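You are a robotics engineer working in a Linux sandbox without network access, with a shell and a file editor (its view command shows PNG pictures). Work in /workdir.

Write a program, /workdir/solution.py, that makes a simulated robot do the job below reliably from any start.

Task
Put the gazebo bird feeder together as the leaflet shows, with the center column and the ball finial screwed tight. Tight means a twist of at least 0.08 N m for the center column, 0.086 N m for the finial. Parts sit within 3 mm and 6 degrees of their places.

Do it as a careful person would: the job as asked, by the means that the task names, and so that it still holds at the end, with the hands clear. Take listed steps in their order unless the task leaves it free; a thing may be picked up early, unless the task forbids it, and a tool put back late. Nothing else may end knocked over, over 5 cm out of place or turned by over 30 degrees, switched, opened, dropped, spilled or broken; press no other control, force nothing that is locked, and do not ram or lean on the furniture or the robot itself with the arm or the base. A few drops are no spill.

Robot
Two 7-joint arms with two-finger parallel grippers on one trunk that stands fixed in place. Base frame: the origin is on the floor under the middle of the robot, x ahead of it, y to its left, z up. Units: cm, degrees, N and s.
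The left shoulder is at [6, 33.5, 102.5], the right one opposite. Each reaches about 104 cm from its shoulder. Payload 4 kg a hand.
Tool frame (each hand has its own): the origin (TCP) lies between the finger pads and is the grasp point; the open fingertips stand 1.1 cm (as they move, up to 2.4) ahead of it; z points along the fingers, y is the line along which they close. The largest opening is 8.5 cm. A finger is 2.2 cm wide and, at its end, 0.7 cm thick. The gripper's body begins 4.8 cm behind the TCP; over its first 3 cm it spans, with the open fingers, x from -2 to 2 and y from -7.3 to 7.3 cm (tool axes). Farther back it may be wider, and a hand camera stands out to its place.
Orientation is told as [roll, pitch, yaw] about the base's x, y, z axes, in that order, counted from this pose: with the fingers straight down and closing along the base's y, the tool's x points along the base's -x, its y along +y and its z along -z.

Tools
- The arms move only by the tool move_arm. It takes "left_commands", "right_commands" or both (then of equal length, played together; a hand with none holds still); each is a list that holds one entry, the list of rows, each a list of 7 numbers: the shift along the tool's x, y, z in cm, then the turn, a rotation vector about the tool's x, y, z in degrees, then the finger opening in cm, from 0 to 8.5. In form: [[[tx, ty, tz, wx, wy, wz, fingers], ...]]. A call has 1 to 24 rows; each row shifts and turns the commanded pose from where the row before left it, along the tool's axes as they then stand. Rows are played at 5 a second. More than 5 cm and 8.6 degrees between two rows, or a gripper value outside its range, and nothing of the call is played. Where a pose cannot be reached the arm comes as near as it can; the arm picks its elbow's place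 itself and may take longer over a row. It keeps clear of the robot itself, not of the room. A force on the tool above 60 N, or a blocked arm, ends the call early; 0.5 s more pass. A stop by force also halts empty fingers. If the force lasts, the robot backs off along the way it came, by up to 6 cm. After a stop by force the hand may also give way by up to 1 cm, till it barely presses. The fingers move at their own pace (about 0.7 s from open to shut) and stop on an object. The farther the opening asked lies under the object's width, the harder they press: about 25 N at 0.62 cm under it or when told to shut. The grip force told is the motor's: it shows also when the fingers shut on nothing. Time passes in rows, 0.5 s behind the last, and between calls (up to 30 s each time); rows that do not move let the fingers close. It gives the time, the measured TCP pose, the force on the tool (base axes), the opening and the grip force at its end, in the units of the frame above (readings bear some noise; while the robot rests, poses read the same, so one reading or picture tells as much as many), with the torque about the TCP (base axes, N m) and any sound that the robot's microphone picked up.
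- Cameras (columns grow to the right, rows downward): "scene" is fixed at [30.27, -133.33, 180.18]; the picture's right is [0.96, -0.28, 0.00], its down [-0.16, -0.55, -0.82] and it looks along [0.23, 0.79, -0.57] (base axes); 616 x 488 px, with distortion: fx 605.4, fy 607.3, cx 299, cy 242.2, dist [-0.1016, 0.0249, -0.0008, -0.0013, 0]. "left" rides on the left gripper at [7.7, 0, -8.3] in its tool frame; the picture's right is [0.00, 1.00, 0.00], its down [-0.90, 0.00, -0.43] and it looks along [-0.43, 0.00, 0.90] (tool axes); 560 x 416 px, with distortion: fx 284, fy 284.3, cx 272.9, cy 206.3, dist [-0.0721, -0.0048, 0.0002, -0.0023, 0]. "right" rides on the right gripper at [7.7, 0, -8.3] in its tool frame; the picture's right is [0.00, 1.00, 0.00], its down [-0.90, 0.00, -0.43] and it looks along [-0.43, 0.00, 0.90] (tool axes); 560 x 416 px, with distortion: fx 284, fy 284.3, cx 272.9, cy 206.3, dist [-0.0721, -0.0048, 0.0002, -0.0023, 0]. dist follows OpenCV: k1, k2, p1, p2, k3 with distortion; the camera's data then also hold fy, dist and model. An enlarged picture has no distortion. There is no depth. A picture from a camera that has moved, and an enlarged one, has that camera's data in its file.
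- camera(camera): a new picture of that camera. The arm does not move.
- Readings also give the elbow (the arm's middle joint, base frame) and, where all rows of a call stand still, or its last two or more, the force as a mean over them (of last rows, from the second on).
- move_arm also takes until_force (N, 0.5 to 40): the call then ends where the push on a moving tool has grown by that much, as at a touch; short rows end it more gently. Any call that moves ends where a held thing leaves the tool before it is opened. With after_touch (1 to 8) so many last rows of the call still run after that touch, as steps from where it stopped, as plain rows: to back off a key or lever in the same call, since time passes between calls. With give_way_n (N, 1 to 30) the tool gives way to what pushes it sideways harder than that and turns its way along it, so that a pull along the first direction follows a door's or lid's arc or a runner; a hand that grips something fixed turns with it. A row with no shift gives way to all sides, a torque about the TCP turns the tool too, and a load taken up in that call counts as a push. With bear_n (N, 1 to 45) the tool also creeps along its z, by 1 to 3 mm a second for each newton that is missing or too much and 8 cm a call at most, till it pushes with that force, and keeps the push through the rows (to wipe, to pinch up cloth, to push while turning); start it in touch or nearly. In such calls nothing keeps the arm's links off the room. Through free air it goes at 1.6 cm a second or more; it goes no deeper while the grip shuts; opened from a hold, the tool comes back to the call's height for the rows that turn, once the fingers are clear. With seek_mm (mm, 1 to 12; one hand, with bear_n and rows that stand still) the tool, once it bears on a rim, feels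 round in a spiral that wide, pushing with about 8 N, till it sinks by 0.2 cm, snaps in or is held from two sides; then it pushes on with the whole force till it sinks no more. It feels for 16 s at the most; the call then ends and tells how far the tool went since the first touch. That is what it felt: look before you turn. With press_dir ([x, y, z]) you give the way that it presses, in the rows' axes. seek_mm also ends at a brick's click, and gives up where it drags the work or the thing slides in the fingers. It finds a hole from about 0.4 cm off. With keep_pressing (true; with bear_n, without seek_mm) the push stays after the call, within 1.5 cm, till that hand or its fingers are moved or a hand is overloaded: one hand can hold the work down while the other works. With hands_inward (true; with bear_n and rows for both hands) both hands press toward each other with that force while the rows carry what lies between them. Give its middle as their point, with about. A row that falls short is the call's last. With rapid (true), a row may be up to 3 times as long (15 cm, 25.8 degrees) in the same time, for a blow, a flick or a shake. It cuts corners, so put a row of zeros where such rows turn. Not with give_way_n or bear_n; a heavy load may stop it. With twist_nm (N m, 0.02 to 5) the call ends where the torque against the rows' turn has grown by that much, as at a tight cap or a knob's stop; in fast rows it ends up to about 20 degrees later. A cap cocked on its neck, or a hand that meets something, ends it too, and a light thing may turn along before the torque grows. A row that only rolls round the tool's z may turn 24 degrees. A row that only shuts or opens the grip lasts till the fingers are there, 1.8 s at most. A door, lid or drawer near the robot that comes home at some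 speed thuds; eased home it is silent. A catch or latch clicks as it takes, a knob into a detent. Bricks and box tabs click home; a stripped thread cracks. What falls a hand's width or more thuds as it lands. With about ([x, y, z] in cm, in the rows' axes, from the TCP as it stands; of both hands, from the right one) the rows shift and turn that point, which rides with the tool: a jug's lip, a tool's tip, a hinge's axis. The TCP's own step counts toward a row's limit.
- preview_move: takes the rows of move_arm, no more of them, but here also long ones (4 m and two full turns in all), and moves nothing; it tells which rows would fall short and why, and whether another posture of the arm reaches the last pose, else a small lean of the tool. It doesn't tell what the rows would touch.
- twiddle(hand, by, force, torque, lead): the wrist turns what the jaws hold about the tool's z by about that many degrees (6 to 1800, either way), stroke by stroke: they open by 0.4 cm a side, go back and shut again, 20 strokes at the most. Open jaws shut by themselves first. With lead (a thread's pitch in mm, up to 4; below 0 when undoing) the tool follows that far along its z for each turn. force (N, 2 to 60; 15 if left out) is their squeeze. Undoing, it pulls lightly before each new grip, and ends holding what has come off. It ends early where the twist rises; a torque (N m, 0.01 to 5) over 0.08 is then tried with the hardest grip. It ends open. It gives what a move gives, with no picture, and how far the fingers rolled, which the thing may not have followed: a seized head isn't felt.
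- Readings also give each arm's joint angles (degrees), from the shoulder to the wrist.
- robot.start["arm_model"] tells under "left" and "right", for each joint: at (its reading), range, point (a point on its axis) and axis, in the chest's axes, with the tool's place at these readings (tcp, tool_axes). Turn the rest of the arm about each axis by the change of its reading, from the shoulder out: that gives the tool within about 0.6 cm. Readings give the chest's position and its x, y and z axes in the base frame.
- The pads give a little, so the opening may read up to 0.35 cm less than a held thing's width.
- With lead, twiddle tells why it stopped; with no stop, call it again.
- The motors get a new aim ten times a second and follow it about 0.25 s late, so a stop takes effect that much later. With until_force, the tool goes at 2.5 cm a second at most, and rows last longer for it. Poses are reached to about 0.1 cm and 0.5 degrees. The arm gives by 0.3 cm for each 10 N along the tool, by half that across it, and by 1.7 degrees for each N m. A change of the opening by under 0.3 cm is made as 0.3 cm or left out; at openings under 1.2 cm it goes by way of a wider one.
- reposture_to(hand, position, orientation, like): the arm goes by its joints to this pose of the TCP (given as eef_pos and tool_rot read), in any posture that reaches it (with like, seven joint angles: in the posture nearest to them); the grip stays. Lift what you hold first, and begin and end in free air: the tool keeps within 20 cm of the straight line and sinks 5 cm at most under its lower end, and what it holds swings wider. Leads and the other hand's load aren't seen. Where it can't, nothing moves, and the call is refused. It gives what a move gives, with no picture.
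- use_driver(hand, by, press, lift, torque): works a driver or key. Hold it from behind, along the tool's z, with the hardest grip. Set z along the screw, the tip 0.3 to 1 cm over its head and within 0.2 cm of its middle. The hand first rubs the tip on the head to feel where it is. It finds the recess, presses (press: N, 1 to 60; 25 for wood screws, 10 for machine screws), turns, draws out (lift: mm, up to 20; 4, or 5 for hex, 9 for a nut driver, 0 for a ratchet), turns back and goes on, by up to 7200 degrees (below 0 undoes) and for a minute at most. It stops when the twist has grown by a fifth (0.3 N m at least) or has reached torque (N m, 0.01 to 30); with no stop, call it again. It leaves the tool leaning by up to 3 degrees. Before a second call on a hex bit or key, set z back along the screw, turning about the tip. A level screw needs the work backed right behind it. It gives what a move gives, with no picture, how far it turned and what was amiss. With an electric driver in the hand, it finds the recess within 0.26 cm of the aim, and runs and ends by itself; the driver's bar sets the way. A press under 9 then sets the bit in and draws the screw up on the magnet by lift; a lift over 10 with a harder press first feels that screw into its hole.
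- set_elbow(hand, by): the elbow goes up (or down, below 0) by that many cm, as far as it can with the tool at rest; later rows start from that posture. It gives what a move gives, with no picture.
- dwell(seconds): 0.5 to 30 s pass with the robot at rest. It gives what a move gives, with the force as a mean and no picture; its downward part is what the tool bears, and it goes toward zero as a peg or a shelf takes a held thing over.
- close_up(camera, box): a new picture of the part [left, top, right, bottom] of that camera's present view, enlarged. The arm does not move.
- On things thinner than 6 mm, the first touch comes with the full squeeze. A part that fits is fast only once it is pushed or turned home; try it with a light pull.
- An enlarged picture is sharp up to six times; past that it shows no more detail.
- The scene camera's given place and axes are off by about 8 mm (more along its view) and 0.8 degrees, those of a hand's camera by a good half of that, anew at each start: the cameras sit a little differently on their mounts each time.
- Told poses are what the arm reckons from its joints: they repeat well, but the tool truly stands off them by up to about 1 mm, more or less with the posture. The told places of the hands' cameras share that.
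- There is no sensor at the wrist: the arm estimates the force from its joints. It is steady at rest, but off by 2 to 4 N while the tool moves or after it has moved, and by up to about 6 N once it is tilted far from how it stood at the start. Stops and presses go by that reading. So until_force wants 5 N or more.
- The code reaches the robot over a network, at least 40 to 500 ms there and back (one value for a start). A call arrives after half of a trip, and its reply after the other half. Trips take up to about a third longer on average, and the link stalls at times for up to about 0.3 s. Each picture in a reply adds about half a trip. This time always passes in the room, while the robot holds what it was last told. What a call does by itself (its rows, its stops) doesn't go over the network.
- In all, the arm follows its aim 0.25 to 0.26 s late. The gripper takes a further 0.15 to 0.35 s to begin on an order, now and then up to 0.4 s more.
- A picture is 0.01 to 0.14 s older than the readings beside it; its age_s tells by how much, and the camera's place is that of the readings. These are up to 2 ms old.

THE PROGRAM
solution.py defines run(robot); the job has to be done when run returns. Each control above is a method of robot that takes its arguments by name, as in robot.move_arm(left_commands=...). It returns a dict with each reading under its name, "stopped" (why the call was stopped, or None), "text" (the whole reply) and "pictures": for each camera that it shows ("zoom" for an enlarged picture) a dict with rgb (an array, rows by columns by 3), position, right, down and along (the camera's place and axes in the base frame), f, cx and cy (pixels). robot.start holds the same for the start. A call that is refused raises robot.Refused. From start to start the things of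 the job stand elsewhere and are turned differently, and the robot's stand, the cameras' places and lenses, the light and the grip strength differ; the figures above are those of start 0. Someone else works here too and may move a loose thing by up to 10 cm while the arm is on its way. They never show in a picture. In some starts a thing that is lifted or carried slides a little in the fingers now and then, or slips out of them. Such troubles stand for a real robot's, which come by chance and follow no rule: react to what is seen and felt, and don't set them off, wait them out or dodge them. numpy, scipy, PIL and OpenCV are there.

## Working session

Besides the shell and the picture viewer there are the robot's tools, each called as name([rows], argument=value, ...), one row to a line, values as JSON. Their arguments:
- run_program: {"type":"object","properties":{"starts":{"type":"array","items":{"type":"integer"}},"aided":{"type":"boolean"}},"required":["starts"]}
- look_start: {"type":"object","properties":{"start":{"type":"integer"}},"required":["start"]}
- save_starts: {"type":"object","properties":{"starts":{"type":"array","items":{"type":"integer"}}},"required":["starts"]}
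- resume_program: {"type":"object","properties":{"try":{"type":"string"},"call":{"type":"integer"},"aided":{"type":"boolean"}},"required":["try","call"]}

Start 0 reads:
time: 0.0
left_eef_pos: [42.39, 17.85, 106.34]
left_tool_rot: [0.0, 0.0, 0.0]
left_contact_force: [0.0, 0.0, 0.0]
left_wrist_torque: [0.0, 0.0, 0.0]
left_grip_width: 8.51
left_grip_force: 0.1
left_joint angles: [-1.5, 14.3, -30.9, 89.1, 7.4, 78.7, 149.9]
left_elbow: [15.98, 33.91, 143.31]
right_eef_pos: [42.15, -18.49, 107.02]
right_tool_rot: [0.1, 0.0, -0.1]
right_contact_force: [0.0, 0.0, 0.0]
right_wrist_torque: [0.0, 0.0, 0.0]
right_grip_width: 8.51
right_grip_force: 0.0
right_joint angles: [-20.3, 19.1, -57.7, 88.3, 16.2, 81.5, 141.5]
right_elbow: [18.11, -38.4, 142.4]
chest position: [0.0, 0.01, 102.48]
chest axes: [[1.0, 0.0, 0.0], [0.0, 1.0, 0.0], [0.0, 0.0, 1.0]]
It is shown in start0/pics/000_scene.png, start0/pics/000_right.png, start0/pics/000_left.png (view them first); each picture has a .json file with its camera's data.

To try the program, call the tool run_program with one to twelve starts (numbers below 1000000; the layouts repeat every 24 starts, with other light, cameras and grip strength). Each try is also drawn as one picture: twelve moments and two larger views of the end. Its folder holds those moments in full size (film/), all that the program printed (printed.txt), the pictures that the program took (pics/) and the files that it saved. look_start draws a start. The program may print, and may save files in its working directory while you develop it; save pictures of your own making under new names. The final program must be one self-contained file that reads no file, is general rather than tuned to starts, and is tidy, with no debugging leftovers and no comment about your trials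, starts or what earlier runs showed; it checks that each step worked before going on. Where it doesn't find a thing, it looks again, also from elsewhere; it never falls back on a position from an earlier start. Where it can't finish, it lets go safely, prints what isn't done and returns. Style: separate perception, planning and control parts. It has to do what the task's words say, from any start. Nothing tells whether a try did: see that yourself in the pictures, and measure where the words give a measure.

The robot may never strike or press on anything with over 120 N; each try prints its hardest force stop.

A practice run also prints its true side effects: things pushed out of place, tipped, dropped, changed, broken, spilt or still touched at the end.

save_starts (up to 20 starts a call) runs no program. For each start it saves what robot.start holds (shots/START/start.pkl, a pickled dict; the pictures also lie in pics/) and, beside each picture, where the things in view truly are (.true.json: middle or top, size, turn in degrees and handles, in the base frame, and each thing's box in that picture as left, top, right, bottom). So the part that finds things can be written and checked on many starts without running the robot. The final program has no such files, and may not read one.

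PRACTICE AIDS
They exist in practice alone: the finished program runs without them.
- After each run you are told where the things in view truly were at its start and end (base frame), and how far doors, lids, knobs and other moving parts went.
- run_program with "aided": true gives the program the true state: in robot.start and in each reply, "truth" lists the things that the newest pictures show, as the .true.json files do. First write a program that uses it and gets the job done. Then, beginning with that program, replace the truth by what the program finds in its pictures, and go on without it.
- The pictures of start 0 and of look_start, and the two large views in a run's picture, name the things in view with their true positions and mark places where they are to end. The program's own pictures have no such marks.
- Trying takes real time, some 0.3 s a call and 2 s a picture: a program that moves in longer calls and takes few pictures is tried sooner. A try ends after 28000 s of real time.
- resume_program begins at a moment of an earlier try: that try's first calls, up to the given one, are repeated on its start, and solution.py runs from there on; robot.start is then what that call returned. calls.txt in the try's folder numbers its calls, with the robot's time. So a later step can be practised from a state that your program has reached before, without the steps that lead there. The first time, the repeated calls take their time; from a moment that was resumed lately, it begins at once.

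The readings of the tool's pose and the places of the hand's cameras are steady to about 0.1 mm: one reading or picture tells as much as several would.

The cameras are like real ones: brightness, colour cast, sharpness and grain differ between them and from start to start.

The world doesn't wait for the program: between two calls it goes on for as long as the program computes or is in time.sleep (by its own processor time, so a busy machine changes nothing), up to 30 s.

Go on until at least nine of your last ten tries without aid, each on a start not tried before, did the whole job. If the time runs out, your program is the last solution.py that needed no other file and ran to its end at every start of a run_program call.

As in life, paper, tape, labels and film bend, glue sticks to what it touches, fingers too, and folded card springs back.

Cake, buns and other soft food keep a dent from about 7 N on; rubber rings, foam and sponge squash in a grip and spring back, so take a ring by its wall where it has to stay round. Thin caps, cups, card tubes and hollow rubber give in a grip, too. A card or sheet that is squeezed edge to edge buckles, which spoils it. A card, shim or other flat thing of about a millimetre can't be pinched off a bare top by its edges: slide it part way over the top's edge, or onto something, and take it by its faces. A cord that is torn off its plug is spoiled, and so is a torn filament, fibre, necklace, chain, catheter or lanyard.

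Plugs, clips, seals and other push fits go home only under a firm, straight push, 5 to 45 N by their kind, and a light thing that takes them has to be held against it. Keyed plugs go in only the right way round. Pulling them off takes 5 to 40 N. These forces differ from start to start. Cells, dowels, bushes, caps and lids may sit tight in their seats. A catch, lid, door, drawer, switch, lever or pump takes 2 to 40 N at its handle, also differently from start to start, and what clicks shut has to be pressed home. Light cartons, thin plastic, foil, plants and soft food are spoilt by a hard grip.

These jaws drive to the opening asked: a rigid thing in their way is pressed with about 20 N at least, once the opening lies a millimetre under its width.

```bash
cd /workdir; ls -laR . | head -50; cat start0/pics/*.json; nproc; free -g; python3 -c "import cv2, scipy, numpy; print(cv2.__version__, scipy.__version__, numpy.__version__)"
```

```text
.:
total 16
drwxr-xr-x  4 agent agent 4096 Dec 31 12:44 .
drwxr-xr-x 22 root  root  4096 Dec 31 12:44 ..
drwxr-xr-x  2 agent agent 4096 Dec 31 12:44 pics
drwxr-xr-x  3 agent agent 4096 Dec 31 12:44 start0

./pics:
total 8
drwxr-xr-x 2 agent agent 4096 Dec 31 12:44 .
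drwxr-xr-x 4 agent agent 4096 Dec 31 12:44 ..

./start0:
total 12
drwxr-xr-x 3 agent agent 4096 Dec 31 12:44 .
drwxr-xr-x 4 agent agent 4096 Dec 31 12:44 ..
drwxr-xr-x 2 agent agent 4096 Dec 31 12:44 pics

./start0/pics:
total 1132
drwxr-xr-x 2 agent agent   4096 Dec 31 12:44 .
drwxr-xr-x 3 agent agent   4096 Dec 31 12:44 ..
-rw-r--r-- 1 agent agent    274 Jan  1  1970 000_left.json
-rw-r--r-- 1 agent agent 336468 Jan  1  1970 000_left.png
-rw-r--r-- 1 agent agent    275 Jan  1  1970 000_right.json
-rw-r--r-- 1 agent agent 325798 Jan  1  1970 000_right.png
-rw-r--r-- 1 agent agent    278 Jan  1  1970 000_scene.json
-rw-r--r-- 1 agent agent 470521 Jan  1  1970 000_scene.png
{"position": [34.72, 17.8, 114.56], "right": [-0.0006, 1.0, -0.0012], "down": [0.9031, 0.0011, 0.4296], "along": [0.4296, -0.0007, -0.9031], "f": 284.0, "cx": 272.9, "cy": 206.3, "fy": 284.3, "dist": [-0.0721, -0.0048, 0.0002, -0.0023, 0], "model": "radial", "age_s": 0.098}{"position": [34.53, -18.52, 115.29], "right": [0.0016, 1.0, 0.0001], "down": [0.9025, -0.0014, 0.4306], "along": [0.4306, -0.0006, -0.9025], "f": 284.0, "cx": 272.9, "cy": 206.3, "fy": 284.3, "dist": [-0.0721, -0.0048, 0.0002, -0.0023, 0], "model": "radial", "age_s": 0.106}{"position": [30.27, -133.33, 180.18], "right": [0.9608, -0.2771, 0.0], "down": [-0.1578, -0.5473, -0.8219], "along": [0.2277, 0.7898, -0.5696], "f": 605.4, "cx": 299.0, "cy": 242.2, "fy": 607.3, "dist": [-0.1016, 0.0249, -0.0008, -0.0013, 0], "model": "radial", "age_s": 0.107}2
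               total        used        free      shared  buff/cache   available
Mem:               3           0           3           0           0           3
Swap:              0           0           0
4.12.0 1.16.1 2.3.5
```

View /workdir/start0/pics/000_scene.png

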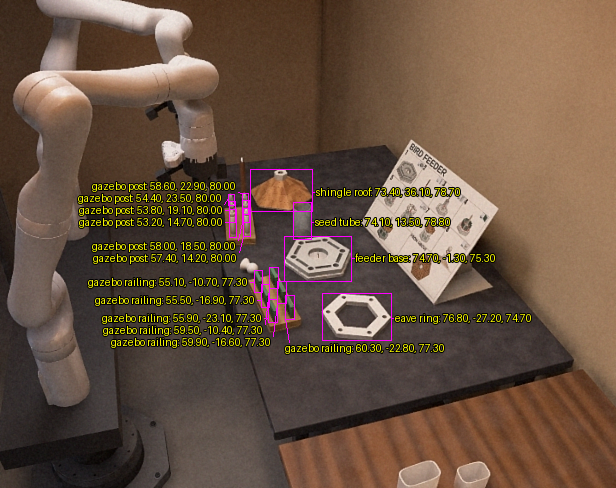

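View /workdir/start0/pics/000_right.png

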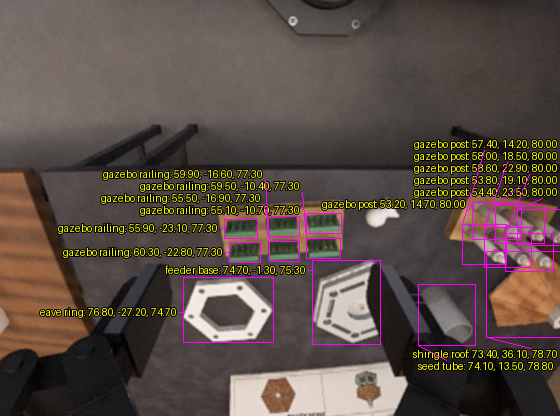

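View /workdir/start0/pics/000_left.png

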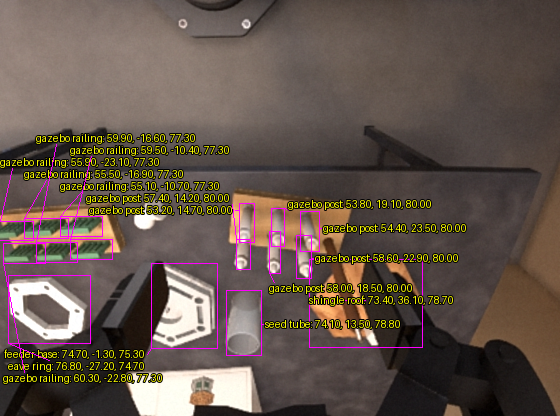

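save_starts(starts=[0,1,2,3,4,5,6,7,8,9,10,11])

```text
shots/0: start.pkl, pics/000_scene.true.json, pics/000_right.true.json, pics/000_left.true.json
shots/1: start.pkl, pics/000_scene.true.json, pics/000_right.true.json, pics/000_left.true.json
shots/2: start.pkl, pics/000_scene.true.json, pics/000_right.true.json, pics/000_left.true.json
shots/3: start.pkl, pics/000_scene.true.json, pics/000_right.true.json, pics/000_left.true.json
shots/4: start.pkl, pics/000_scene.true.json, pics/000_right.true.json, pics/000_left.true.json
shots/5: start.pkl, pics/000_scene.true.json, pics/000_right.true.json, pics/000_left.true.json
shots/6: start.pkl, pics/000_scene.true.json, pics/000_right.true.json, pics/000_left.true.json
shots/7: start.pkl, pics/000_scene.true.json, pics/000_right.true.json, pics/000_left.true.json
shots/8: start.pkl, pics/000_scene.true.json, pics/000_right.true.json, pics/000_left.true.json
shots/9: start.pkl, pics/000_scene.true.json, pics/000_right.true.json, pics/000_left.true.json
shots/10: start.pkl, pics/000_scene.true.json, pics/000_right.true.json, pics/000_left.true.json
shots/11: start.pkl, pics/000_scene.true.json, pics/000_right.true.json, pics/000_left.true.json
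```

```bash
cd /workdir; ls -R shots | head -30; cat shots/0/pics/*scene*.true.json
```

```text
shots:
0
1
10
11
2
3
4
5
6
7
8
9

shots/0:
pics
start.pkl

shots/0/pics:
000_left.json
000_left.png
000_left.true.json
000_right.json
000_right.png
000_right.true.json
000_scene.json
000_scene.png
000_scene.true.json

shots/1:
{"time_s": 0.0, "things": [{"name": "feeder base", "centre": [74.7, -1.3, 75.3], "size": [20.0, 17.3, 2.6], "yaw": 176.0, "tilt": 0, "foot_top_z": [74.0, 76.6], "box": [284, 236, 351, 281]}, {"name": "gazebo post", "centre": [54.4, 23.5, 80.0], "size": [1.6, 1.6, 10.8], "yaw": -98.0, "tilt": 0, "foot_top_z": [74.6, 85.4], "box": [228, 194, 234, 205]}, {"name": "gazebo post", "centre": [53.8, 19.1, 80.0], "size": [1.6, 1.6, 10.8], "yaw": -98.0, "tilt": 0, "foot_top_z": [74.6, 85.4], "box": [229, 201, 235, 222]}, {"name": "gazebo post", "centre": [53.2, 14.7, 80.0], "size": [1.6, 1.6, 10.8], "yaw": -98.0, "tilt": 0, "foot_top_z": [74.6, 85.4], "box": [229, 209, 236, 237]}, {"name": "shingle roof", "centre": [73.4, 36.1, 78.7], "size": [21.4, 18.5, 9.4], "yaw": -88.0, "tilt": 0, "foot_top_z": [74.0, 83.4], "box": [250, 169, 312, 211]}, {"name": "gazebo post", "centre": [58.6, 22.9, 80.0], "size": [1.6, 1.6, 10.8], "yaw": -98.0, "tilt": 0, "foot_top_z": [74.6, 85.4], "box": [242, 193, 248, 214]}, {"name": "gazebo post", "centre": [58.0, 18.5, 80.0], "size": [1.6, 1.6, 10.8], "yaw": -98.0, "tilt": 0, "foot_top_z": [74.6, 85.4], "box": [242, 200, 249, 222]}, {"name": "gazebo post", "centre": [57.4, 14.2, 80.0], "size": [1.6, 1.6, 10.8], "yaw": -98.0, "tilt": 0, "foot_top_z": [74.6, 85.4], "box": [243, 208, 250, 236]}, {"name": "eave ring", "centre": [76.8, -27.2, 74.7], "size": [17.6, 15.2, 1.4], "yaw": 37.0, "tilt": 0, "foot_top_z": [74.0, 75.4], "box": [322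, 293, 391, 340]}, {"name": "seed tube", "centre": [74.1, 13.5, 78.8], "size": [5.6, 5.6, 9.6], "yaw": 118.0, "tilt": 0, "foot_top_z": [74.0, 83.6], "box": [293, 202, 311, 239]}, {"name": "gazebo railing", "centre": [55.1, -10.7, 77.3], "size": [4.6, 0.9, 5.4], "yaw": -86.0, "tilt": 0, "foot_top_z": [74.6, 80.0], "box": [254, 270, 262, 292]}, {"name": "gazebo railing", "centre": [55.5, -16.9, 77.3], "size": [4.6, 0.9, 5.4], "yaw": -86.0, "tilt": 0, "foot_top_z": [74.6, 80.0], "box": [261, 284, 269, 307]}, {"name": "gazebo railing", "centre": [55.9, -23.1, 77.3], "size": [4.6, 0.9, 5.4], "yaw": -86.0, "tilt": 0, "foot_top_z": [74.6, 80.0], "box": [268, 299, 277, 322]}, {"name": "gazebo railing", "centre": [59.5, -10.4, 77.3], "size": [4.6, 0.9, 5.4], "yaw": -86.0, "tilt": 0, "foot_top_z": [74.6, 80.0], "box": [269, 267, 278, 288]}, {"name": "gazebo railing", "centre": [59.9, -16.6, 77.3], "size": [4.6, 0.9, 5.4], "yaw": -86.0, "tilt": 0, "foot_top_z": [74.6, 80.0], "box": [277, 281, 286, 303]}, {"name": "gazebo railing", "centre": [60.3, -22.8, 77.3], "size": [4.6, 0.9, 5.4], "yaw": -86.0, "tilt": 0, "foot_top_z": [74.6, 80.0], "box": [285, 295, 294, 319]}]}
```

```bash
cd /workdir; python3 -c "
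import pickle, json
s=pickle.load(open('shots/0/start.pkl','rb'))
for k,v in s.items():
    if k=='pictures':
        for c,p in v.items(): print(c,{a:(b.shape if a=='rgb' else b) for a,b in p.items()})
    else: print(k,repr(v))
for i in range(12):
    seen={}
    for c in ['scene','left','right']:
        d=json.load(open(f'shots/{i}/pics/000_{c}.true.json'))
        for t in d['things']:
            seen[(t['name'],tuple(t.get('centre',t.get('top'))))]=t
    print('---',i)
    for k,t in sorted(seen.items()): print({a:b for a,b in t.items() if a!='box'})
    if i>=2: break
"
```

```text
stopped None
text 'time: 0.0\nleft_eef_pos: [42.39, 17.85, 106.34]\nleft_tool_rot: [0.0, 0.0, 0.0]\nleft_contact_force: [0.0, 0.0, 0.0]\nleft_wrist_torque: [0.0, 0.0, 0.0]\nleft_grip_width: 8.51\nleft_grip_force: 0.1\nleft_joint angles: [-1.5, 14.3, -30.9, 89.1, 7.4, 78.7, 149.9]\nleft_elbow: [15.98, 33.91, 143.31]\nright_eef_pos: [42.15, -18.49, 107.02]\nright_tool_rot: [0.1, 0.0, -0.1]\nright_contact_force: [0.0, 0.0, 0.0]\nright_wrist_torque: [0.0, 0.0, 0.0]\nright_grip_width: 8.51\nright_grip_force: 0.0\nright_joint angles: [-20.3, 19.1, -57.7, 88.3, 16.2, 81.5, 141.5]\nright_elbow: [18.11, -38.4, 142.4]\nchest position: [0.0, 0.01, 102.48]\nchest axes: [[1.0, 0.0, 0.0], [0.0, 1.0, 0.0], [0.0, 0.0, 1.0]]'
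time 0.0
left_eef_pos [42.39, 17.85, 106.34]
left_tool_rot [0.0, 0.0, 0.0]
left_contact_force [0.0, 0.0, 0.0]
left_wrist_torque [0.0, 0.0, 0.0]
left_grip_width 8.51
left_grip_force 0.1
left_joint angles [-1.5, 14.3, -30.9, 89.1, 7.4, 78.7, 149.9]
left_elbow [15.98, 33.91, 143.31]
right_eef_pos [42.15, -18.49, 107.02]
right_tool_rot [0.1, 0.0, -0.1]
right_contact_force [0.0, 0.0, 0.0]
right_wrist_torque [0.0, 0.0, 0.0]
right_grip_width 8.51
right_grip_force 0.0
right_joint angles [-20.3, 19.1, -57.7, 88.3, 16.2, 81.5, 141.5]
right_elbow [18.11, -38.4, 142.4]
chest position [0.0, 0.01, 102.48]
chest axes [[1.0, 0.0, 0.0], [0.0, 1.0, 0.0], [0.0, 0.0, 1.0]]
scene {'position': array([  30.27, -133.33,  180.18]), 'right': array([ 0.9608, -0.2771,  0.    ]), 'down': array([-0.1578, -0.5473, -0.8219]), 'along': array([ 0.2277,  0.7898, -0.5696]), 'f': 605.4, 'cx': 299.0, 'cy': 242.2, 'fy': 607.3, 'dist': array([-0.1016,  0.0249, -0.0008, -0.0013,  0.    ]), 'model': 'radial', 'age_s': 0.107, 'rgb': (488, 616, 3)}
right {'position': array([ 34.53, -18.52, 115.29]), 'right': array([1.6e-03, 1.0e+00, 1.0e-04]), 'down': array([ 0.9025, -0.0014,  0.4306]), 'along': array([ 4.306e-01, -6.000e-04, -9.025e-01]), 'f': 284.0, 'cx': 272.9, 'cy': 206.3, 'fy': 284.3, 'dist': array([-0.0721, -0.0048,  0.0002, -0.0023,  0.    ]), 'model': 'radial', 'age_s': 0.106, 'rgb': (416, 560, 3)}
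left {'position': array([ 34.72,  17.8 , 114.56]), 'right': array([-6.0e-04,  1.0e+00, -1.2e-03]), 'down': array([0.9031, 0.0011, 0.4296]), 'along': array([ 4.296e-01, -7.000e-04, -9.031e-01]), 'f': 284.0, 'cx': 272.9, 'cy': 206.3, 'fy': 284.3, 'dist': array([-0.0721, -0.0048,  0.0002, -0.0023,  0.    ]), 'model': 'radial', 'age_s': 0.098, 'rgb': (416, 560, 3)}
arm_model {'left': {'at': [-1.48, 14.26, -30.9, 89.05, 7.4, 78.74, 149.9], 'range': [[-175.0, 175.0], [-126.0, 126.0], [-175.0, 175.0], [2.0, 145.0], [-175.0, 175.0], [-117.0, 117.0], [-175.0, 175.0]], 'point': [[6.0, 33.0, -12.84], [5.99, 33.54, 0.0], [11.15, 34.31, 20.39], [16.03, 33.89, 40.86], [33.42, 23.09, 36.87], [42.4, 17.86, 34.8], [42.38, 17.85, 18.05]], 'axis': [[0.0, 0.0, -1.0], [-0.0259, 0.9997, 0.0], [0.2463, 0.0064, 0.9692], [0.4752, 0.8707, -0.1265], [0.8486, -0.4916, -0.1954], [0.5012, 0.8653, -0.0002], [-0.0002, -0.0001, -1.0]], 'slides': [False, False, False, False, False, False, False], 'tcp': [42.38, 17.85, 3.85], 'tool_axes': [[-1.0, -0.0003, 0.0002], [-0.0003, 1.0, -0.0001], [-0.0002, -0.0001, -1.0]]}, 'right': {'at': [-20.29, 19.07, -57.72, 88.32, 16.18, 81.49, 141.49], 'range': [[-175.0, 175.0], [-126.0, 126.0], [-175.0, 175.0], [2.0, 145.0], [-175.0, 175.0], [-117.0, 117.0], [-175.0, 175.0]], 'point': [[6.0, -33.0, -12.84], [5.81, -33.5, 0.0], [12.04, -36.49, 19.88], [18.13, -38.37, 39.94], [33.93, -25.07, 37.06], [42.13, -18.55, 35.51], [42.13, -18.51, 18.76]], 'axis': [[0.0, 0.0, 1.0], [0.3467, 0.938, 0.0], [-0.3065, 0.1133, -0.9451], [-0.5644, 0.7779, 0.2762], [-0.7752, -0.6145, 0.1467], [-0.6211, 0.7837, 0.0006], [-0.0007, -0.0013, 1.0]], 'slides': [False, False, False, False, False, False, False], 'tcp': [42.14, -18.49, 4.56], 'tool_axes': [[-1.0, 0.002, -0.0007], [0.002, 1.0, 0.0013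], [0.0007, 0.0013, -1.0]]}}
--- 0
{'name': 'eave ring', 'centre': [76.8, -27.2, 74.7], 'size': [17.6, 15.2, 1.4], 'yaw': 37.0, 'tilt': 0, 'foot_top_z': [74.0, 75.4]}
{'name': 'feeder base', 'centre': [74.7, -1.3, 75.3], 'size': [20.0, 17.3, 2.6], 'yaw': 176.0, 'tilt': 0, 'foot_top_z': [74.0, 76.6]}
{'name': 'gazebo post', 'centre': [53.2, 14.7, 80.0], 'size': [1.6, 1.6, 10.8], 'yaw': -98.0, 'tilt': 0, 'foot_top_z': [74.6, 85.4]}
{'name': 'gazebo post', 'centre': [53.8, 19.1, 80.0], 'size': [1.6, 1.6, 10.8], 'yaw': -98.0, 'tilt': 0, 'foot_top_z': [74.6, 85.4]}
{'name': 'gazebo post', 'centre': [54.4, 23.5, 80.0], 'size': [1.6, 1.6, 10.8], 'yaw': -98.0, 'tilt': 0, 'foot_top_z': [74.6, 85.4]}
{'name': 'gazebo post', 'centre': [57.4, 14.2, 80.0], 'size': [1.6, 1.6, 10.8], 'yaw': -98.0, 'tilt': 0, 'foot_top_z': [74.6, 85.4]}
{'name': 'gazebo post', 'centre': [58.0, 18.5, 80.0], 'size': [1.6, 1.6, 10.8], 'yaw': -98.0, 'tilt': 0, 'foot_top_z': [74.6, 85.4]}
{'name': 'gazebo post', 'centre': [58.6, 22.9, 80.0], 'size': [1.6, 1.6, 10.8], 'yaw': -98.0, 'tilt': 0, 'foot_top_z': [74.6, 85.4]}
{'name': 'gazebo railing', 'centre': [55.1, -10.7, 77.3], 'size': [4.6, 0.9, 5.4], 'yaw': -86.0, 'tilt': 0, 'foot_top_z': [74.6, 80.0]}
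{'name': 'gazebo railing', 'centre': [55.5, -16.9, 77.3], 'size': [4.6, 0.9, 5.4], 'yaw': -86.0, 'tilt': 0, 'foot_top_z': [74.6, 80.0]}
{'name': 'gazebo railing', 'centre': [55.9, -23.1, 77.3], 'size': [4.6, 0.9, 5.4], 'yaw': -86.0, 'tilt': 0, 'foot_top_z': [74.6, 80.0]}
{'name': 'gazebo railing', 'centre': [59.5, -10.4, 77.3], 'size': [4.6, 0.9, 5.4], 'yaw': -86.0, 'tilt': 0, 'foot_top_z': [74.6, 80.0]}
{'name': 'gazebo railing', 'centre': [59.9, -16.6, 77.3], 'size': [4.6, 0.9, 5.4], 'yaw': -86.0, 'tilt': 0, 'foot_top_z': [74.6, 80.0]}
{'name': 'gazebo railing', 'centre': [60.3, -22.8, 77.3], 'size': [4.6, 0.9, 5.4], 'yaw': -86.0, 'tilt': 0, 'foot_top_z': [74.6, 80.0]}
{'name': 'seed tube', 'centre': [74.1, 13.5, 78.8], 'size': [5.6, 5.6, 9.6], 'yaw': 118.0, 'tilt': 0, 'foot_top_z': [74.0, 83.6]}
{'name': 'shingle roof', 'centre': [73.4, 36.1, 78.7], 'size': [21.4, 18.5, 9.4], 'yaw': -88.0, 'tilt': 0, 'foot_top_z': [74.0, 83.4]}
--- 1
{'name': 'eave ring', 'centre': [68.3, -48.5, 74.7], 'size': [17.6, 15.2, 1.4], 'yaw': -15.0, 'tilt': 0, 'foot_top_z': [74.0, 75.4]}
{'name': 'feeder base', 'centre': [76.0, -10.3, 75.3], 'size': [20.0, 17.3, 2.6], 'yaw': -173.0, 'tilt': 0, 'foot_top_z': [74.0, 76.6]}
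{'name': 'gazebo post', 'centre': [52.7, 10.6, 80.0], 'size': [1.6, 1.6, 10.8], 'yaw': -93.0, 'tilt': 0, 'foot_top_z': [74.6, 85.4]}
{'name': 'gazebo post', 'centre': [52.9, 15.0, 80.0], 'size': [1.6, 1.6, 10.8], 'yaw': -93.0, 'tilt': 0, 'foot_top_z': [74.6, 85.4]}
{'name': 'gazebo post', 'centre': [53.2, 19.4, 80.0], 'size': [1.6, 1.6, 10.8], 'yaw': -93.0, 'tilt': 0, 'foot_top_z': [74.6, 85.4]}
{'name': 'gazebo post', 'centre': [56.9, 10.3, 80.0], 'size': [1.6, 1.6, 10.8], 'yaw': -93.0, 'tilt': 0, 'foot_top_z': [74.6, 85.4]}
{'name': 'gazebo post', 'centre': [57.1, 14.7, 80.0], 'size': [1.6, 1.6, 10.8], 'yaw': -93.0, 'tilt': 0, 'foot_top_z': [74.6, 85.4]}
{'name': 'gazebo post', 'centre': [57.4, 19.1, 80.0], 'size': [1.6, 1.6, 10.8], 'yaw': -93.0, 'tilt': 0, 'foot_top_z': [74.6, 85.4]}
{'name': 'gazebo railing', 'centre': [53.2, -29.3, 77.3], 'size': [4.6, 0.9, 5.4], 'yaw': -103.0, 'tilt': 0, 'foot_top_z': [74.6, 80.0]}
{'name': 'gazebo railing', 'centre': [54.6, -23.2, 77.3], 'size': [4.6, 0.9, 5.4], 'yaw': -103.0, 'tilt': 0, 'foot_top_z': [74.6, 80.0]}
{'name': 'gazebo railing', 'centre': [55.9, -17.2, 77.3], 'size': [4.6, 0.9, 5.4], 'yaw': -103.0, 'tilt': 0, 'foot_top_z': [74.6, 80.0]}
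{'name': 'gazebo railing', 'centre': [57.5, -30.3, 77.3], 'size': [4.6, 0.9, 5.4], 'yaw': -103.0, 'tilt': 0, 'foot_top_z': [74.6, 80.0]}
{'name': 'gazebo railing', 'centre': [58.9, -24.2, 77.3], 'size': [4.6, 0.9, 5.4], 'yaw': -103.0, 'tilt': 0, 'foot_top_z': [74.6, 80.0]}
{'name': 'gazebo railing', 'centre': [60.2, -18.2, 77.3], 'size': [4.6, 0.9, 5.4], 'yaw': -103.0, 'tilt': 0, 'foot_top_z': [74.6, 80.0]}
{'name': 'seed tube', 'centre': [70.2, -33.7, 78.8], 'size': [5.6, 5.6, 9.6], 'yaw': -8.0, 'tilt': 0, 'foot_top_z': [74.0, 83.6]}
{'name': 'shingle roof', 'centre': [76.3, 20.5, 78.7], 'size': [21.4, 18.5, 9.4], 'yaw': 20.0, 'tilt': 0, 'foot_top_z': [74.0, 83.4]}
--- 2
{'name': 'eave ring', 'centre': [77.0, -32.6, 74.7], 'size': [17.6, 15.2, 1.4], 'yaw': 169.0, 'tilt': 0, 'foot_top_z': [74.0, 75.4]}
{'name': 'feeder base', 'centre': [70.8, 5.5, 75.3], 'size': [20.0, 17.3, 2.6], 'yaw': -90.0, 'tilt': 0, 'foot_top_z': [74.0, 76.6]}
{'name': 'gazebo post', 'centre': [55.5, 23.2, 80.0], 'size': [1.6, 1.6, 10.8], 'yaw': -109.0, 'tilt': 0, 'foot_top_z': [74.6, 85.4]}
{'name': 'gazebo post', 'centre': [56.9, 27.3, 80.0], 'size': [1.6, 1.6, 10.8], 'yaw': -109.0, 'tilt': 0, 'foot_top_z': [74.6, 85.4]}
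{'name': 'gazebo post', 'centre': [58.3, 31.5, 80.0], 'size': [1.6, 1.6, 10.8], 'yaw': -109.0, 'tilt': 0, 'foot_top_z': [74.6, 85.4]}
{'name': 'gazebo post', 'centre': [59.5, 21.8, 80.0], 'size': [1.6, 1.6, 10.8], 'yaw': -109.0, 'tilt': 0, 'foot_top_z': [74.6, 85.4]}
{'name': 'gazebo post', 'centre': [60.9, 26.0, 80.0], 'size': [1.6, 1.6, 10.8], 'yaw': -109.0, 'tilt': 0, 'foot_top_z': [74.6, 85.4]}
{'name': 'gazebo post', 'centre': [62.3, 30.1, 80.0], 'size': [1.6, 1.6, 10.8], 'yaw': -109.0, 'tilt': 0, 'foot_top_z': [74.6, 85.4]}
{'name': 'gazebo railing', 'centre': [56.0, -18.6, 77.3], 'size': [4.6, 0.9, 5.4], 'yaw': -82.0, 'tilt': 0, 'foot_top_z': [74.6, 80.0]}
{'name': 'gazebo railing', 'centre': [56.8, -24.7, 77.3], 'size': [4.6, 0.9, 5.4], 'yaw': -82.0, 'tilt': 0, 'foot_top_z': [74.6, 80.0]}
{'name': 'gazebo railing', 'centre': [57.7, -30.9, 77.3], 'size': [4.6, 0.9, 5.4], 'yaw': -82.0, 'tilt': 0, 'foot_top_z': [74.6, 80.0]}
{'name': 'gazebo railing', 'centre': [60.4, -18.0, 77.3], 'size': [4.6, 0.9, 5.4], 'yaw': -82.0, 'tilt': 0, 'foot_top_z': [74.6, 80.0]}
{'name': 'gazebo railing', 'centre': [61.2, -24.1, 77.3], 'size': [4.6, 0.9, 5.4], 'yaw': -82.0, 'tilt': 0, 'foot_top_z': [74.6, 80.0]}
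{'name': 'gazebo railing', 'centre': [62.1, -30.2, 77.3], 'size': [4.6, 0.9, 5.4], 'yaw': -82.0, 'tilt': 0, 'foot_top_z': [74.6, 80.0]}
{'name': 'seed tube', 'centre': [73.2, -12.5, 78.8], 'size': [5.6, 5.6, 9.6], 'yaw': -176.0, 'tilt': 0, 'foot_top_z': [74.0, 83.6]}
{'name': 'shingle roof', 'centre': [79.7, 29.6, 78.7], 'size': [21.4, 18.5, 9.4], 'yaw': 1.0, 'tilt': 0, 'foot_top_z': [74.0, 83.4]}
```

```bash
cd /workdir; python3 -c "
from PIL import Image
ims=[Image.open(f'shots/{i}/pics/000_scene.png') for i in range(6)]
W,H=ims[0].size
print([i.size for i in ims])
o=Image.new('RGB',(W*3,H*2))
for i,m in enumerate(ims): o.paste(m,((i%3)*W,(i//3)*H))
o.save('m1.png')
"
```

```text
[(616, 488), (616, 488), (616, 488), (616, 488), (616, 488), (616, 488)]
```

View /workdir/m1.png

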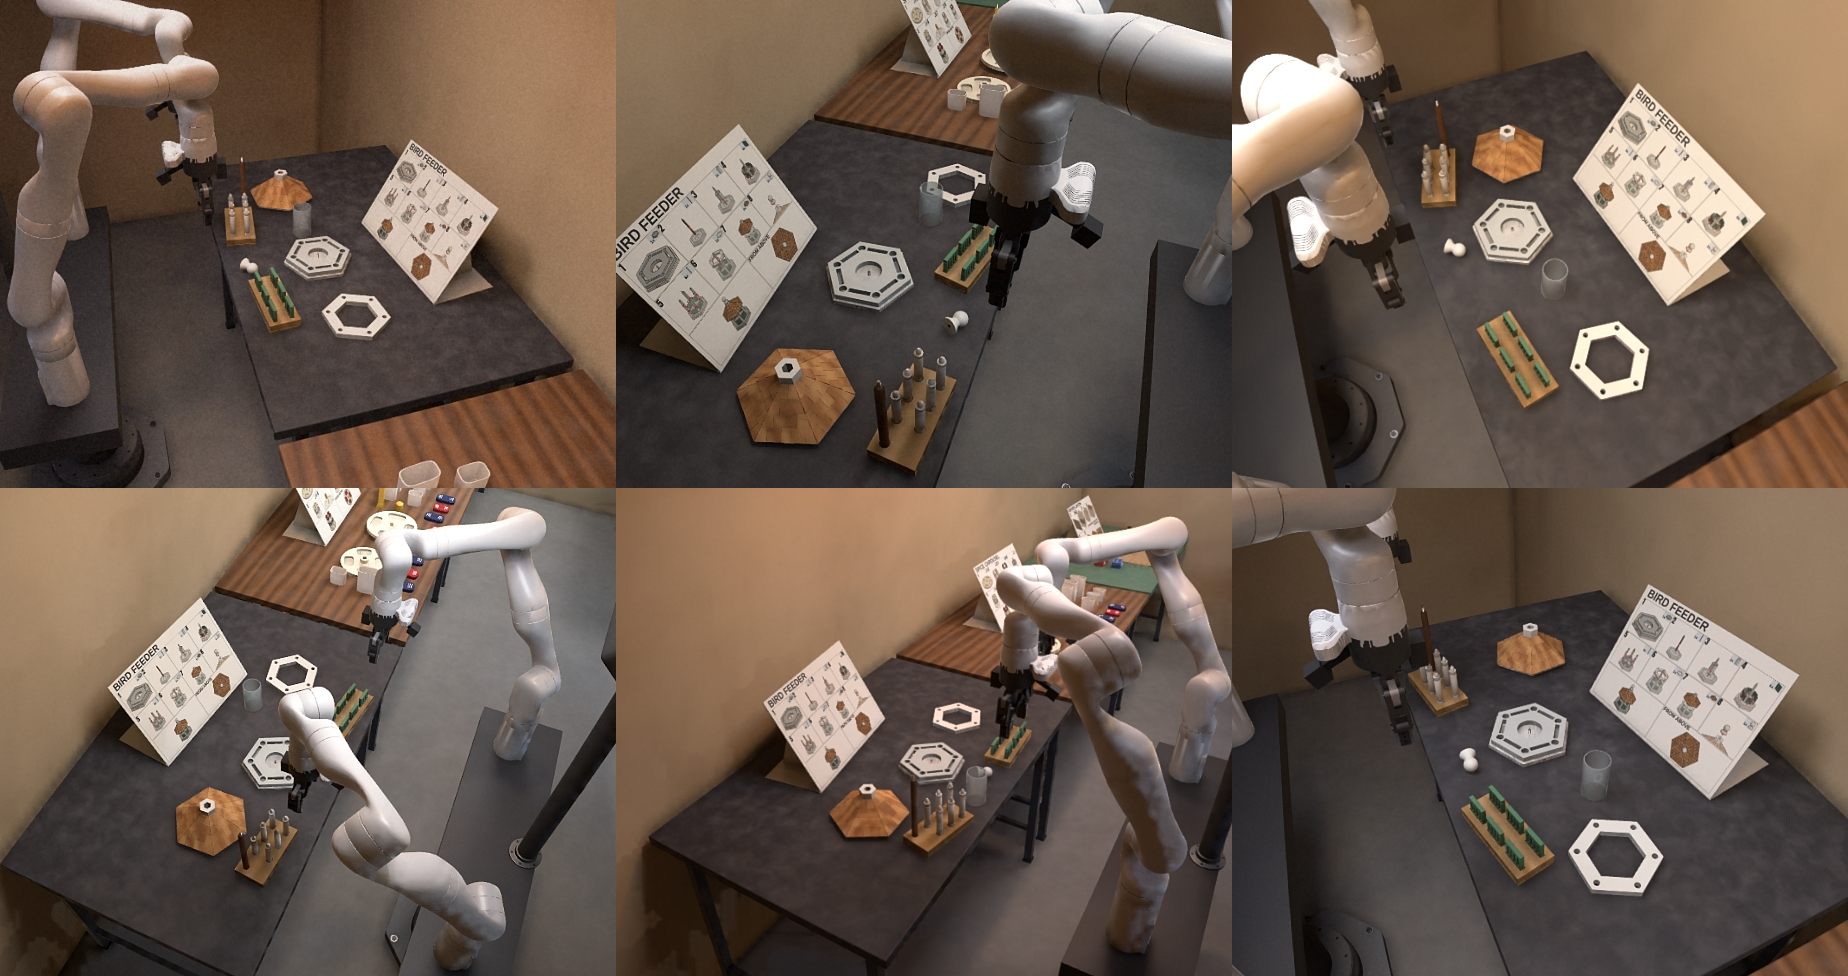

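```bash
cd /workdir; cat > lib0.py <<'EOF'
import numpy as np, cv2, pickle
from scipy.spatial.transform import Rotation as Rot, Slerp
R0 = np.diag([-1.0, 1.0, -1.0])
def rpy2R(rpy): return Rot.from_euler('xyz', rpy, degrees=True).as_matrix() @ R0
def R2rpy(R): return Rot.from_matrix(R @ R0.T).as_euler('xyz', degrees=True)
class Arm:
    def __init__(s, robot, name, st):
        s.robot, s.name, s.st = robot, name, st
        s.p = np.array(robot.start[name+'_eef_pos'], float); s.R = rpy2R(robot.start[name+'_tool_rot']); s.g = 8.5
    def rows(s, p, R, g, step=4.5, ang=8.0):
        rv = Rot.from_matrix(s.R.T @ R).as_rotvec(degrees=True)
        n = int(max(1, np.ceil(np.linalg.norm(p - s.p)/step), np.ceil(np.linalg.norm(rv)/ang)))
        out=[]; Rc=s.R
        for i in range(n):
            out.append(list(Rc.T @ (p - s.p)/n)+list(rv/n)+[g]); Rc = Rc @ Rot.from_rotvec(rv/n, degrees=True).as_matrix()
        return [[float(x) for x in r] for r in out]
    def go(s, p=None, rpy=None, g=None, **kw):
        p = s.p if p is None else np.array(p, float); R = s.R if rpy is None else rpy2R(rpy); g = s.g if g is None else g
        rows = s.rows(p,R,g)
        for i in range(0,len(rows),24):
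            r = s.robot.move_arm(**{s.name+'_commands':[rows[i:i+24]]}, **kw)
        s.p,s.R,s.g=p,R,g
        print(s.name,'->',p,rpy,'got',r[s.name+'_eef_pos'],r[s.name+'_tool_rot'],r['stopped'], r[s.name+'_joint angles'])
        return r
EOF
cat lib0.py > solution.py; cat >> solution.py <<'EOF'
def run(robot):
    L=Arm(robot,'left',None); Rr=Arm(robot,'right',None)
    print([m for m in dir(robot) if not m.startswith('_')])
    print(robot.start.get('truth'))
    r=L.go([42,35,110])
    print(r.keys()); print(r['text']); print(r['pictures'].keys())
    r=Rr.go([70,-3,112],[0,-20,0])
    r=robot.camera(camera='right')
    print(r['text'])
    r=Rr.go([76,-3,108],[0,-35,0])
    r=robot.camera(camera='right')
    for box in ([120,0,440,240],[120,120,440,360]):
        r=robot.close_up(camera='right',box=box)
        print(r['text'], {k:(v.shape if k=='rgb' else v) for k,v in r['pictures']['zoom'].items()})
    r=Rr.go([66,-1,100],[0,0,0])
    r=robot.camera(camera='right'); print(r.get('truth'))
    r=Rr.go([54,-1,90],[0,0,0])
    r=robot.camera(camera='right'); print(r.get('truth'))
    r=L.go([55,28,105],[0,0,0])
    r=robot.camera(camera='left'); print(r.get('truth'))
EOF
```

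```text
(no output)
```

run_program(starts=[0], aided=true)

```text
start 0: the program ran to its end; ended at 12 s after 13 calls; force stops 0; side effects: none; picture: runs/002_start0/film.png
truly, at the start (base frame, cm): feeder base middle [74.7, -1.3, 75.3], turned 176.0 degrees; gazebo post middle [54.4, 23.5, 80.0], turned -98.0 degrees; gazebo post middle [53.8, 19.1, 80.0], turned -98.0 degrees; gazebo post middle [53.2, 14.7, 80.0], turned -98.0 degrees; shingle roof middle [73.4, 36.1, 78.7], turned -88.0 degrees; gazebo post middle [58.6, 22.9, 80.0], turned -98.0 degrees; gazebo post middle [58.0, 18.5, 80.0], turned -98.0 degrees; gazebo post middle [57.4, 14.2, 80.0], turned -98.0 degrees; eave ring middle [76.8, -27.2, 74.7], turned 37.0 degrees; seed tube middle [74.1, 13.5, 78.8], turned 118.0 degrees; gazebo railing middle [55.1, -10.7, 77.3], turned -86.0 degrees; gazebo railing middle [55.5, -16.9, 77.3], turned -86.0 degrees; gazebo railing middle [55.9, -23.1, 77.3], turned -86.0 degrees; gazebo railing middle [59.5, -10.4, 77.3], turned -86.0 degrees; gazebo railing middle [59.9, -16.6, 77.3], turned -86.0 degrees; gazebo railing middle [60.3, -22.8, 77.3], turned -86.0 degrees
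truly, at the end (base frame, cm): feeder base middle [74.7, -1.3, 75.3], turned 176.0 degrees; gazebo post middle [54.4, 23.5, 80.0], turned -98.0 degrees; gazebo post middle [53.8, 19.1, 80.0], turned -98.0 degrees; gazebo post middle [53.2, 14.7, 80.0], turned -98.0 degrees; shingle roof middle [73.4, 36.1, 78.7], turned -88.0 degrees; gazebo post middle [58.6, 22.9, 80.0], turned -98.0 degrees; gazebo post middle [58.0, 18.5, 80.0], turned -98.0 degrees; gazebo post middle [57.4, 14.2, 80.0], turned -98.0 degrees; eave ring middle [76.8, -27.2, 74.7], turned 37.0 degrees; seed tube middle [74.1, 13.5, 78.8], turned 118.0 degrees; gazebo railing middle [55.1, -10.7, 77.3], turned -86.0 degrees; gazebo railing middle [55.5, -16.9, 77.3], turned -86.0 degrees; gazebo railing middle [55.9, -23.1, 77.3], turned -86.0 degrees; gazebo railing middle [59.5, -10.4, 77.3], turned -86.0 degrees; gazebo railing middle [59.9, -16.6, 77.3], turned -86.0 degrees; gazebo railing middle [60.3, -22.8, 77.3], turned -86.0 degrees
 [4.6, 0.9, 5.4], 'yaw': -86.0, 'tilt': 0, 'foot_top_z': [74.6, 80.0]}, {'name': 'gazebo railing', 'centre': [60.3, -22.8, 77.3], 'size': [4.6, 0.9, 5.4], 'yaw': -86.0, 'tilt': 0, 'foot_top_z': [74.6, 80.0]}]
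left -> [ 55.  28. 105.] [0, 0, 0] got [54.98, 27.91, 104.91] [0.0, 0.1, 0.0] None [-18.0, 31.4, -42.6, 71.7, 20.7, 84.7, 157.8]
[{'name': 'feeder base', 'centre': [74.7, -1.3, 75.3], 'size': [20.0, 17.3, 2.6], 'yaw': 176.0, 'tilt': 0, 'foot_top_z': [74.0, 76.6]}, {'name': 'gazebo post', 'centre': [54.4, 23.5, 80.0], 'size': [1.6, 1.6, 10.8], 'yaw': -98.0, 'tilt': 0, 'foot_top_z': [74.6, 85.4]}, {'name': 'gazebo post', 'centre': [53.8, 19.1, 80.0], 'size': [1.6, 1.6, 10.8], 'yaw': -98.0, 'tilt': 0, 'foot_top_z': [74.6, 85.4]}, {'name': 'gazebo post', 'centre': [53.2, 14.7, 80.0], 'size': [1.6, 1.6, 10.8], 'yaw': -98.0, 'tilt': 0, 'foot_top_z': [74.6, 85.4]}, {'name': 'shingle roof', 'centre': [73.4, 36.1, 78.7], 'size': [21.4, 18.5, 9.4], 'yaw': -88.0, 'tilt': 0, 'foot_top_z': [74.0, 83.4]}, {'name': 'gazebo post', 'centre': [58.6, 22.9, 80.0], 'size': [1.6, 1.6, 10.8], 'yaw': -98.0, 'tilt': 0, 'foot_top_z': [74.6, 85.4]}, {'name': 'gazebo post', 'centre': [58.0, 18.5, 80.0], 'size': [1.6, 1.6, 10.8], 'yaw': -98.0, 'tilt': 0, 'foot_top_z': [74.6, 85.4]}, {'name': 'gazebo post', 'centre': [57.4, 14.2, 80.0], 'size': [1.6, 1.6, 10.8], 'yaw': -98.0, 'tilt': 0, 'foot_top_z': [74.6, 85.4]}, {'name': 'eave ring', 'centre': [76.8, -27.2, 74.7], 'size': [17.6, 15.2, 1.4], 'yaw': 37.0, 'tilt': 0, 'foot_top_z': [74.0, 75.4]}, {'name': 'seed tube', 'centre': [74.1, 13.5, 78.8], 'size': [5.6, 5.6, 9.6], 'yaw': 118.0, 'tilt': 0, 'foot_top_z': [74.0, 83.6]}, {'name': 'gazebo railing', 'centre': [55.1, -10.7, 77.3], 'size': [4.6, 0.9, 5.4], 'yaw': -86.0, 'tilt': 0, 'foot_top_z': [74.6, 80.0]}, {'name': 'gazebo railing', 'centre': [55.5, -16.9, 77.3], 'size': [4.6, 0.9, 5.4], 'yaw': -86.0, 'tilt': 0, 'foot_top_z': [74.6, 80.0]}, {'name': 'gazebo railing', 'centre': [55.9, -23.1, 77.3],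 'size': [4.6, 0.9, 5.4], 'yaw': -86.0, 'tilt': 0, 'foot_top_z': [74.6, 80.0]}, {'name': 'gazebo railing', 'centre': [59.5, -10.4, 77.3], 'size': [4.6, 0.9, 5.4], 'yaw': -86.0, 'tilt': 0, 'foot_top_z': [74.6, 80.0]}, {'name': 'gazebo railing', 'centre': [59.9, -16.6, 77.3], 'size': [4.6, 0.9, 5.4], 'yaw': -86.0, 'tilt': 0, 'foot_top_z': [74.6, 80.0]}, {'name': 'gazebo railing', 'centre': [60.3, -22.8, 77.3], 'size': [4.6, 0.9, 5.4], 'yaw': -86.0, 'tilt': 0, 'foot_top_z': [74.6, 80.0]}]
```

```bash
cd /workdir; ls runs/002_start0 runs/002_start0/pics; cut -c1-600 runs/002_start0/printed.txt; cat runs/002_start0/calls.txt | cut -c1-200
```

```text
runs/002_start0:
calls.txt
film
film.png
pics
printed.txt
solution.py

runs/002_start0/pics:
000_left.json
000_left.png
000_right.json
000_right.png
000_scene.json
000_scene.png
003_right.json
003_right.png
006_right.json
006_right.png
007_zoom.json
007_zoom.png
008_zoom.json
008_zoom.png
010_right.json
010_right.png
012_right.json
012_right.png
015_left.json
015_left.png
['Refused', 'start']
[{'name': 'feeder base', 'centre': [74.7, -1.3, 75.3], 'size': [20.0, 17.3, 2.6], 'yaw': 176.0, 'tilt': 0, 'foot_top_z': [74.0, 76.6]}, {'name': 'gazebo post', 'centre': [54.4, 23.5, 80.0], 'size': [1.6, 1.6, 10.8], 'yaw': -98.0, 'tilt': 0, 'foot_top_z': [74.6, 85.4]}, {'name': 'gazebo post', 'centre': [53.8, 19.1, 80.0], 'size': [1.6, 1.6, 10.8], 'yaw': -98.0, 'tilt': 0, 'foot_top_z': [74.6, 85.4]}, {'name': 'gazebo post', 'centre': [53.2, 14.7, 80.0], 'size': [1.6, 1.6, 10.8], 'yaw': -98.0, 'tilt': 0, 'foot_top_z': [74.6, 85.4]}, {'name': 'shingle roof', 'centre': [73.4, 36.1, 78.7], 'size':
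left -> [ 42.  35. 110.] None got [42.0, 34.98, 110.01] [-0.1, -0.1, 0.0] None [-41.3, 10.3, -45.7, 88.5, 7.3, 84.3, 175.4]
dict_keys(['stopped', 'text', 'time', 'left_eef_pos', 'left_tool_rot', 'left_contact_force', 'left_wrist_torque', 'left_grip_width', 'left_grip_force', 'left_joint angles', 'left_elbow', 'right_eef_pos', 'right_tool_rot', 'right_contact_force', 'right_wrist_torque', 'right_grip_width', 'right_grip_force', 'right_joint angles', 'right_elbow', "left joints allow a turn about the tool's z of", 'chest position', 'chest axes', 'truth', 'pictures'])
time: 1.7
left_eef_pos: [42.0, 34.98, 110.01]
left_tool_rot: [-0.1, -0.1, 0.0]
left_contact_force: [-0.2, -0.5, -0.2]
left_wrist_torque: [0.13, 0.07, -0.04]
left_grip_width: 8.51
left_grip_force: 0.0
left_joint angles: [-41.3, 10.3, -45.7, 88.5, 7.3, 84.3, 175.4]
left_elbow: [10.81, 38.2, 144.01]
right_eef_pos: [42.15, -18.5, 107.02]
right_tool_rot: [0.1, 0.0, -0.1]
right_contact_force: [0.3, -0.1, -1.6]
right_wrist_torque: [-0.11, 0.24, -0.05]
right_grip_width: 8.51
right_grip_force: 0.2
right_joint angles: [-20.3, 19.1, -57.7, 88.3, 16.2, 81.5, 141.5]
right_elbow: [18.11, -38.4, 142.4]
left joints allow a turn about the tool's z of: [0.0, -360.0]
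chest position: [0.0, 0.01, 102.48]
chest axes: [[1.0, 0.0, 0.0], [0.0, 1.0, 0.0], [0.0, 0.0, 1.0]]
dict_keys([])
right -> [ 70.  -3. 112.] [0, -20, 0] got [69.96, -3.0, 112.01] [-0.2, -19.6, -0.2] None [24.1, 52.8, -39.8, 16.8, 45.5, 97.6, 147.2]
taken
right -> [ 76.  -3. 108.] [0, -35, 0] got [76.02, -3.08, 108.05] [0.1, -35.0, -0.1] None [14.9, 49.0, -44.9, 45.2, 57.9, 70.4, 131.4]
1.59 times; it has an f, cx and cy of its own {'position': array([ 65.02,  -3.08, 110.42]), 'right': array([ 1.3e-03,  1.0e+00, -1.0e-04]), 'down': array([ 4.93e-01, -6.00e-04,  8.70e-01]), 'along': array([ 0.87  , -0.0012, -0.493 ]), 'f': 452.5, 'cx': 264.4, 'cy': 358.3, 'age_s': 0.107, 'rgb': (414, 560, 3)}
1.64 times; it has an f, cx and cy of its own {'position': array([ 65.02,  -3.07, 110.42]), 'right': array([ 0.0013,  1.    , -0.    ]), 'down': array([ 4.928e-01, -6.000e-04,  8.702e-01]), 'along': array([ 0.8702, -0.0011, -0.4928]), 'f': 465.4, 'cx': 265.1, 'cy': 146.8, 'age_s': 0.113, 'rgb': (414, 560, 3)}
right -> [ 66.  -1. 100.] [0, 0, 0] got [65.91, -1.07, 99.97] [0.2, -0.2, 0.0] None [27.9, 67.6, -46.4, 1.1, 46.0, 111.4, 151.3]
[{'name': 'feeder base', 'centre': [74.7, -1.3, 75.3], 'size': [20.0, 17.3, 2.6], 'yaw': 176.0, 'tilt': 0, 'foot_top_z': [74.0, 76.6]}, {'name': 'gazebo post', 'centre': [54.4, 23.5, 80.0], 'size': [1.6, 1.6, 10.8], 'yaw': -98.0, 'tilt': 0, 'foot_top_z': [74.6, 85.4]}, {'name': 'gazebo post', 'centre': [53.8, 19.1, 80.0], 'size': [1.6, 1.6, 10.8], 'yaw': -98.0, 'tilt': 0, 'foot_top_z': [74.6, 85.4]}, {'name': 'gazebo post', 'centre': [53.2, 14.7, 80.0], 'size': [1.6, 1.6, 10.8], 'yaw': -98.0, 'tilt': 0, 'foot_top_z': [74.6, 85.4]}, {'name': 'shingle roof', 'centre': [73.4, 36.1, 78.7], 'size':
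right -> [54. -1. 90.] [0, 0, 0] got [54.04, -1.08, 90.08] [0.1, -0.2, -0.1] None [9.8, 53.7, -53.8, 68.8, 42.0, 76.6, 119.5]
[{'name': 'feeder base', 'centre': [74.7, -1.3, 75.3], 'size': [20.0, 17.3, 2.6], 'yaw': 176.0, 'tilt': 0, 'foot_top_z': [74.0, 76.6]}, {'name': 'gazebo post', 'centre': [54.4, 23.5, 80.0], 'size': [1.6, 1.6, 10.8], 'yaw': -98.0, 'tilt': 0, 'foot_top_z': [74.6, 85.4]}, {'name': 'gazebo post', 'centre': [53.8, 19.1, 80.0], 'size': [1.6, 1.6, 10.8], 'yaw': -98.0, 'tilt': 0, 'foot_top_z': [74.6, 85.4]}, {'name': 'gazebo post', 'centre': [53.2, 14.7, 80.0], 'size': [1.6, 1.6, 10.8], 'yaw': -98.0, 'tilt': 0, 'foot_top_z': [74.6, 85.4]}, {'name': 'shingle roof', 'centre': [73.4, 36.1, 78.7], 'size':
left -> [ 55.  28. 105.] [0, 0, 0] got [54.98, 27.91, 104.91] [0.0, 0.1, 0.0] None [-18.0, 31.4, -42.6, 71.7, 20.7, 84.7, 157.8]
[{'name': 'feeder base', 'centre': [74.7, -1.3, 75.3], 'size': [20.0, 17.3, 2.6], 'yaw': 176.0, 'tilt': 0, 'foot_top_z': [74.0, 76.6]}, {'name': 'gazebo post', 'centre': [54.4, 23.5, 80.0], 'size': [1.6, 1.6, 10.8], 'yaw': -98.0, 'tilt': 0, 'foot_top_z': [74.6, 85.4]}, {'name': 'gazebo post', 'centre': [53.8, 19.1, 80.0], 'size': [1.6, 1.6, 10.8], 'yaw': -98.0, 'tilt': 0, 'foot_top_z': [74.6, 85.4]}, {'name': 'gazebo post', 'centre': [53.2, 14.7, 80.0], 'size': [1.6, 1.6, 10.8], 'yaw': -98.0, 'tilt': 0, 'foot_top_z': [74.6, 85.4]}, {'name': 'shingle roof', 'centre': [73.4, 36.1, 78.7], 'size':
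1 1.7 s move_arm
2 4.0 s move_arm
3 4.1 s camera
4 5.5 s move_arm
5 5.6 s camera
6 5.8 s close_up
7 5.9 s close_up
8 7.8 s move_arm
9 7.9 s camera
10 10.1 s move_arm
11 10.2 s camera
12 11.8 s move_arm
13 11.9 s camera
```

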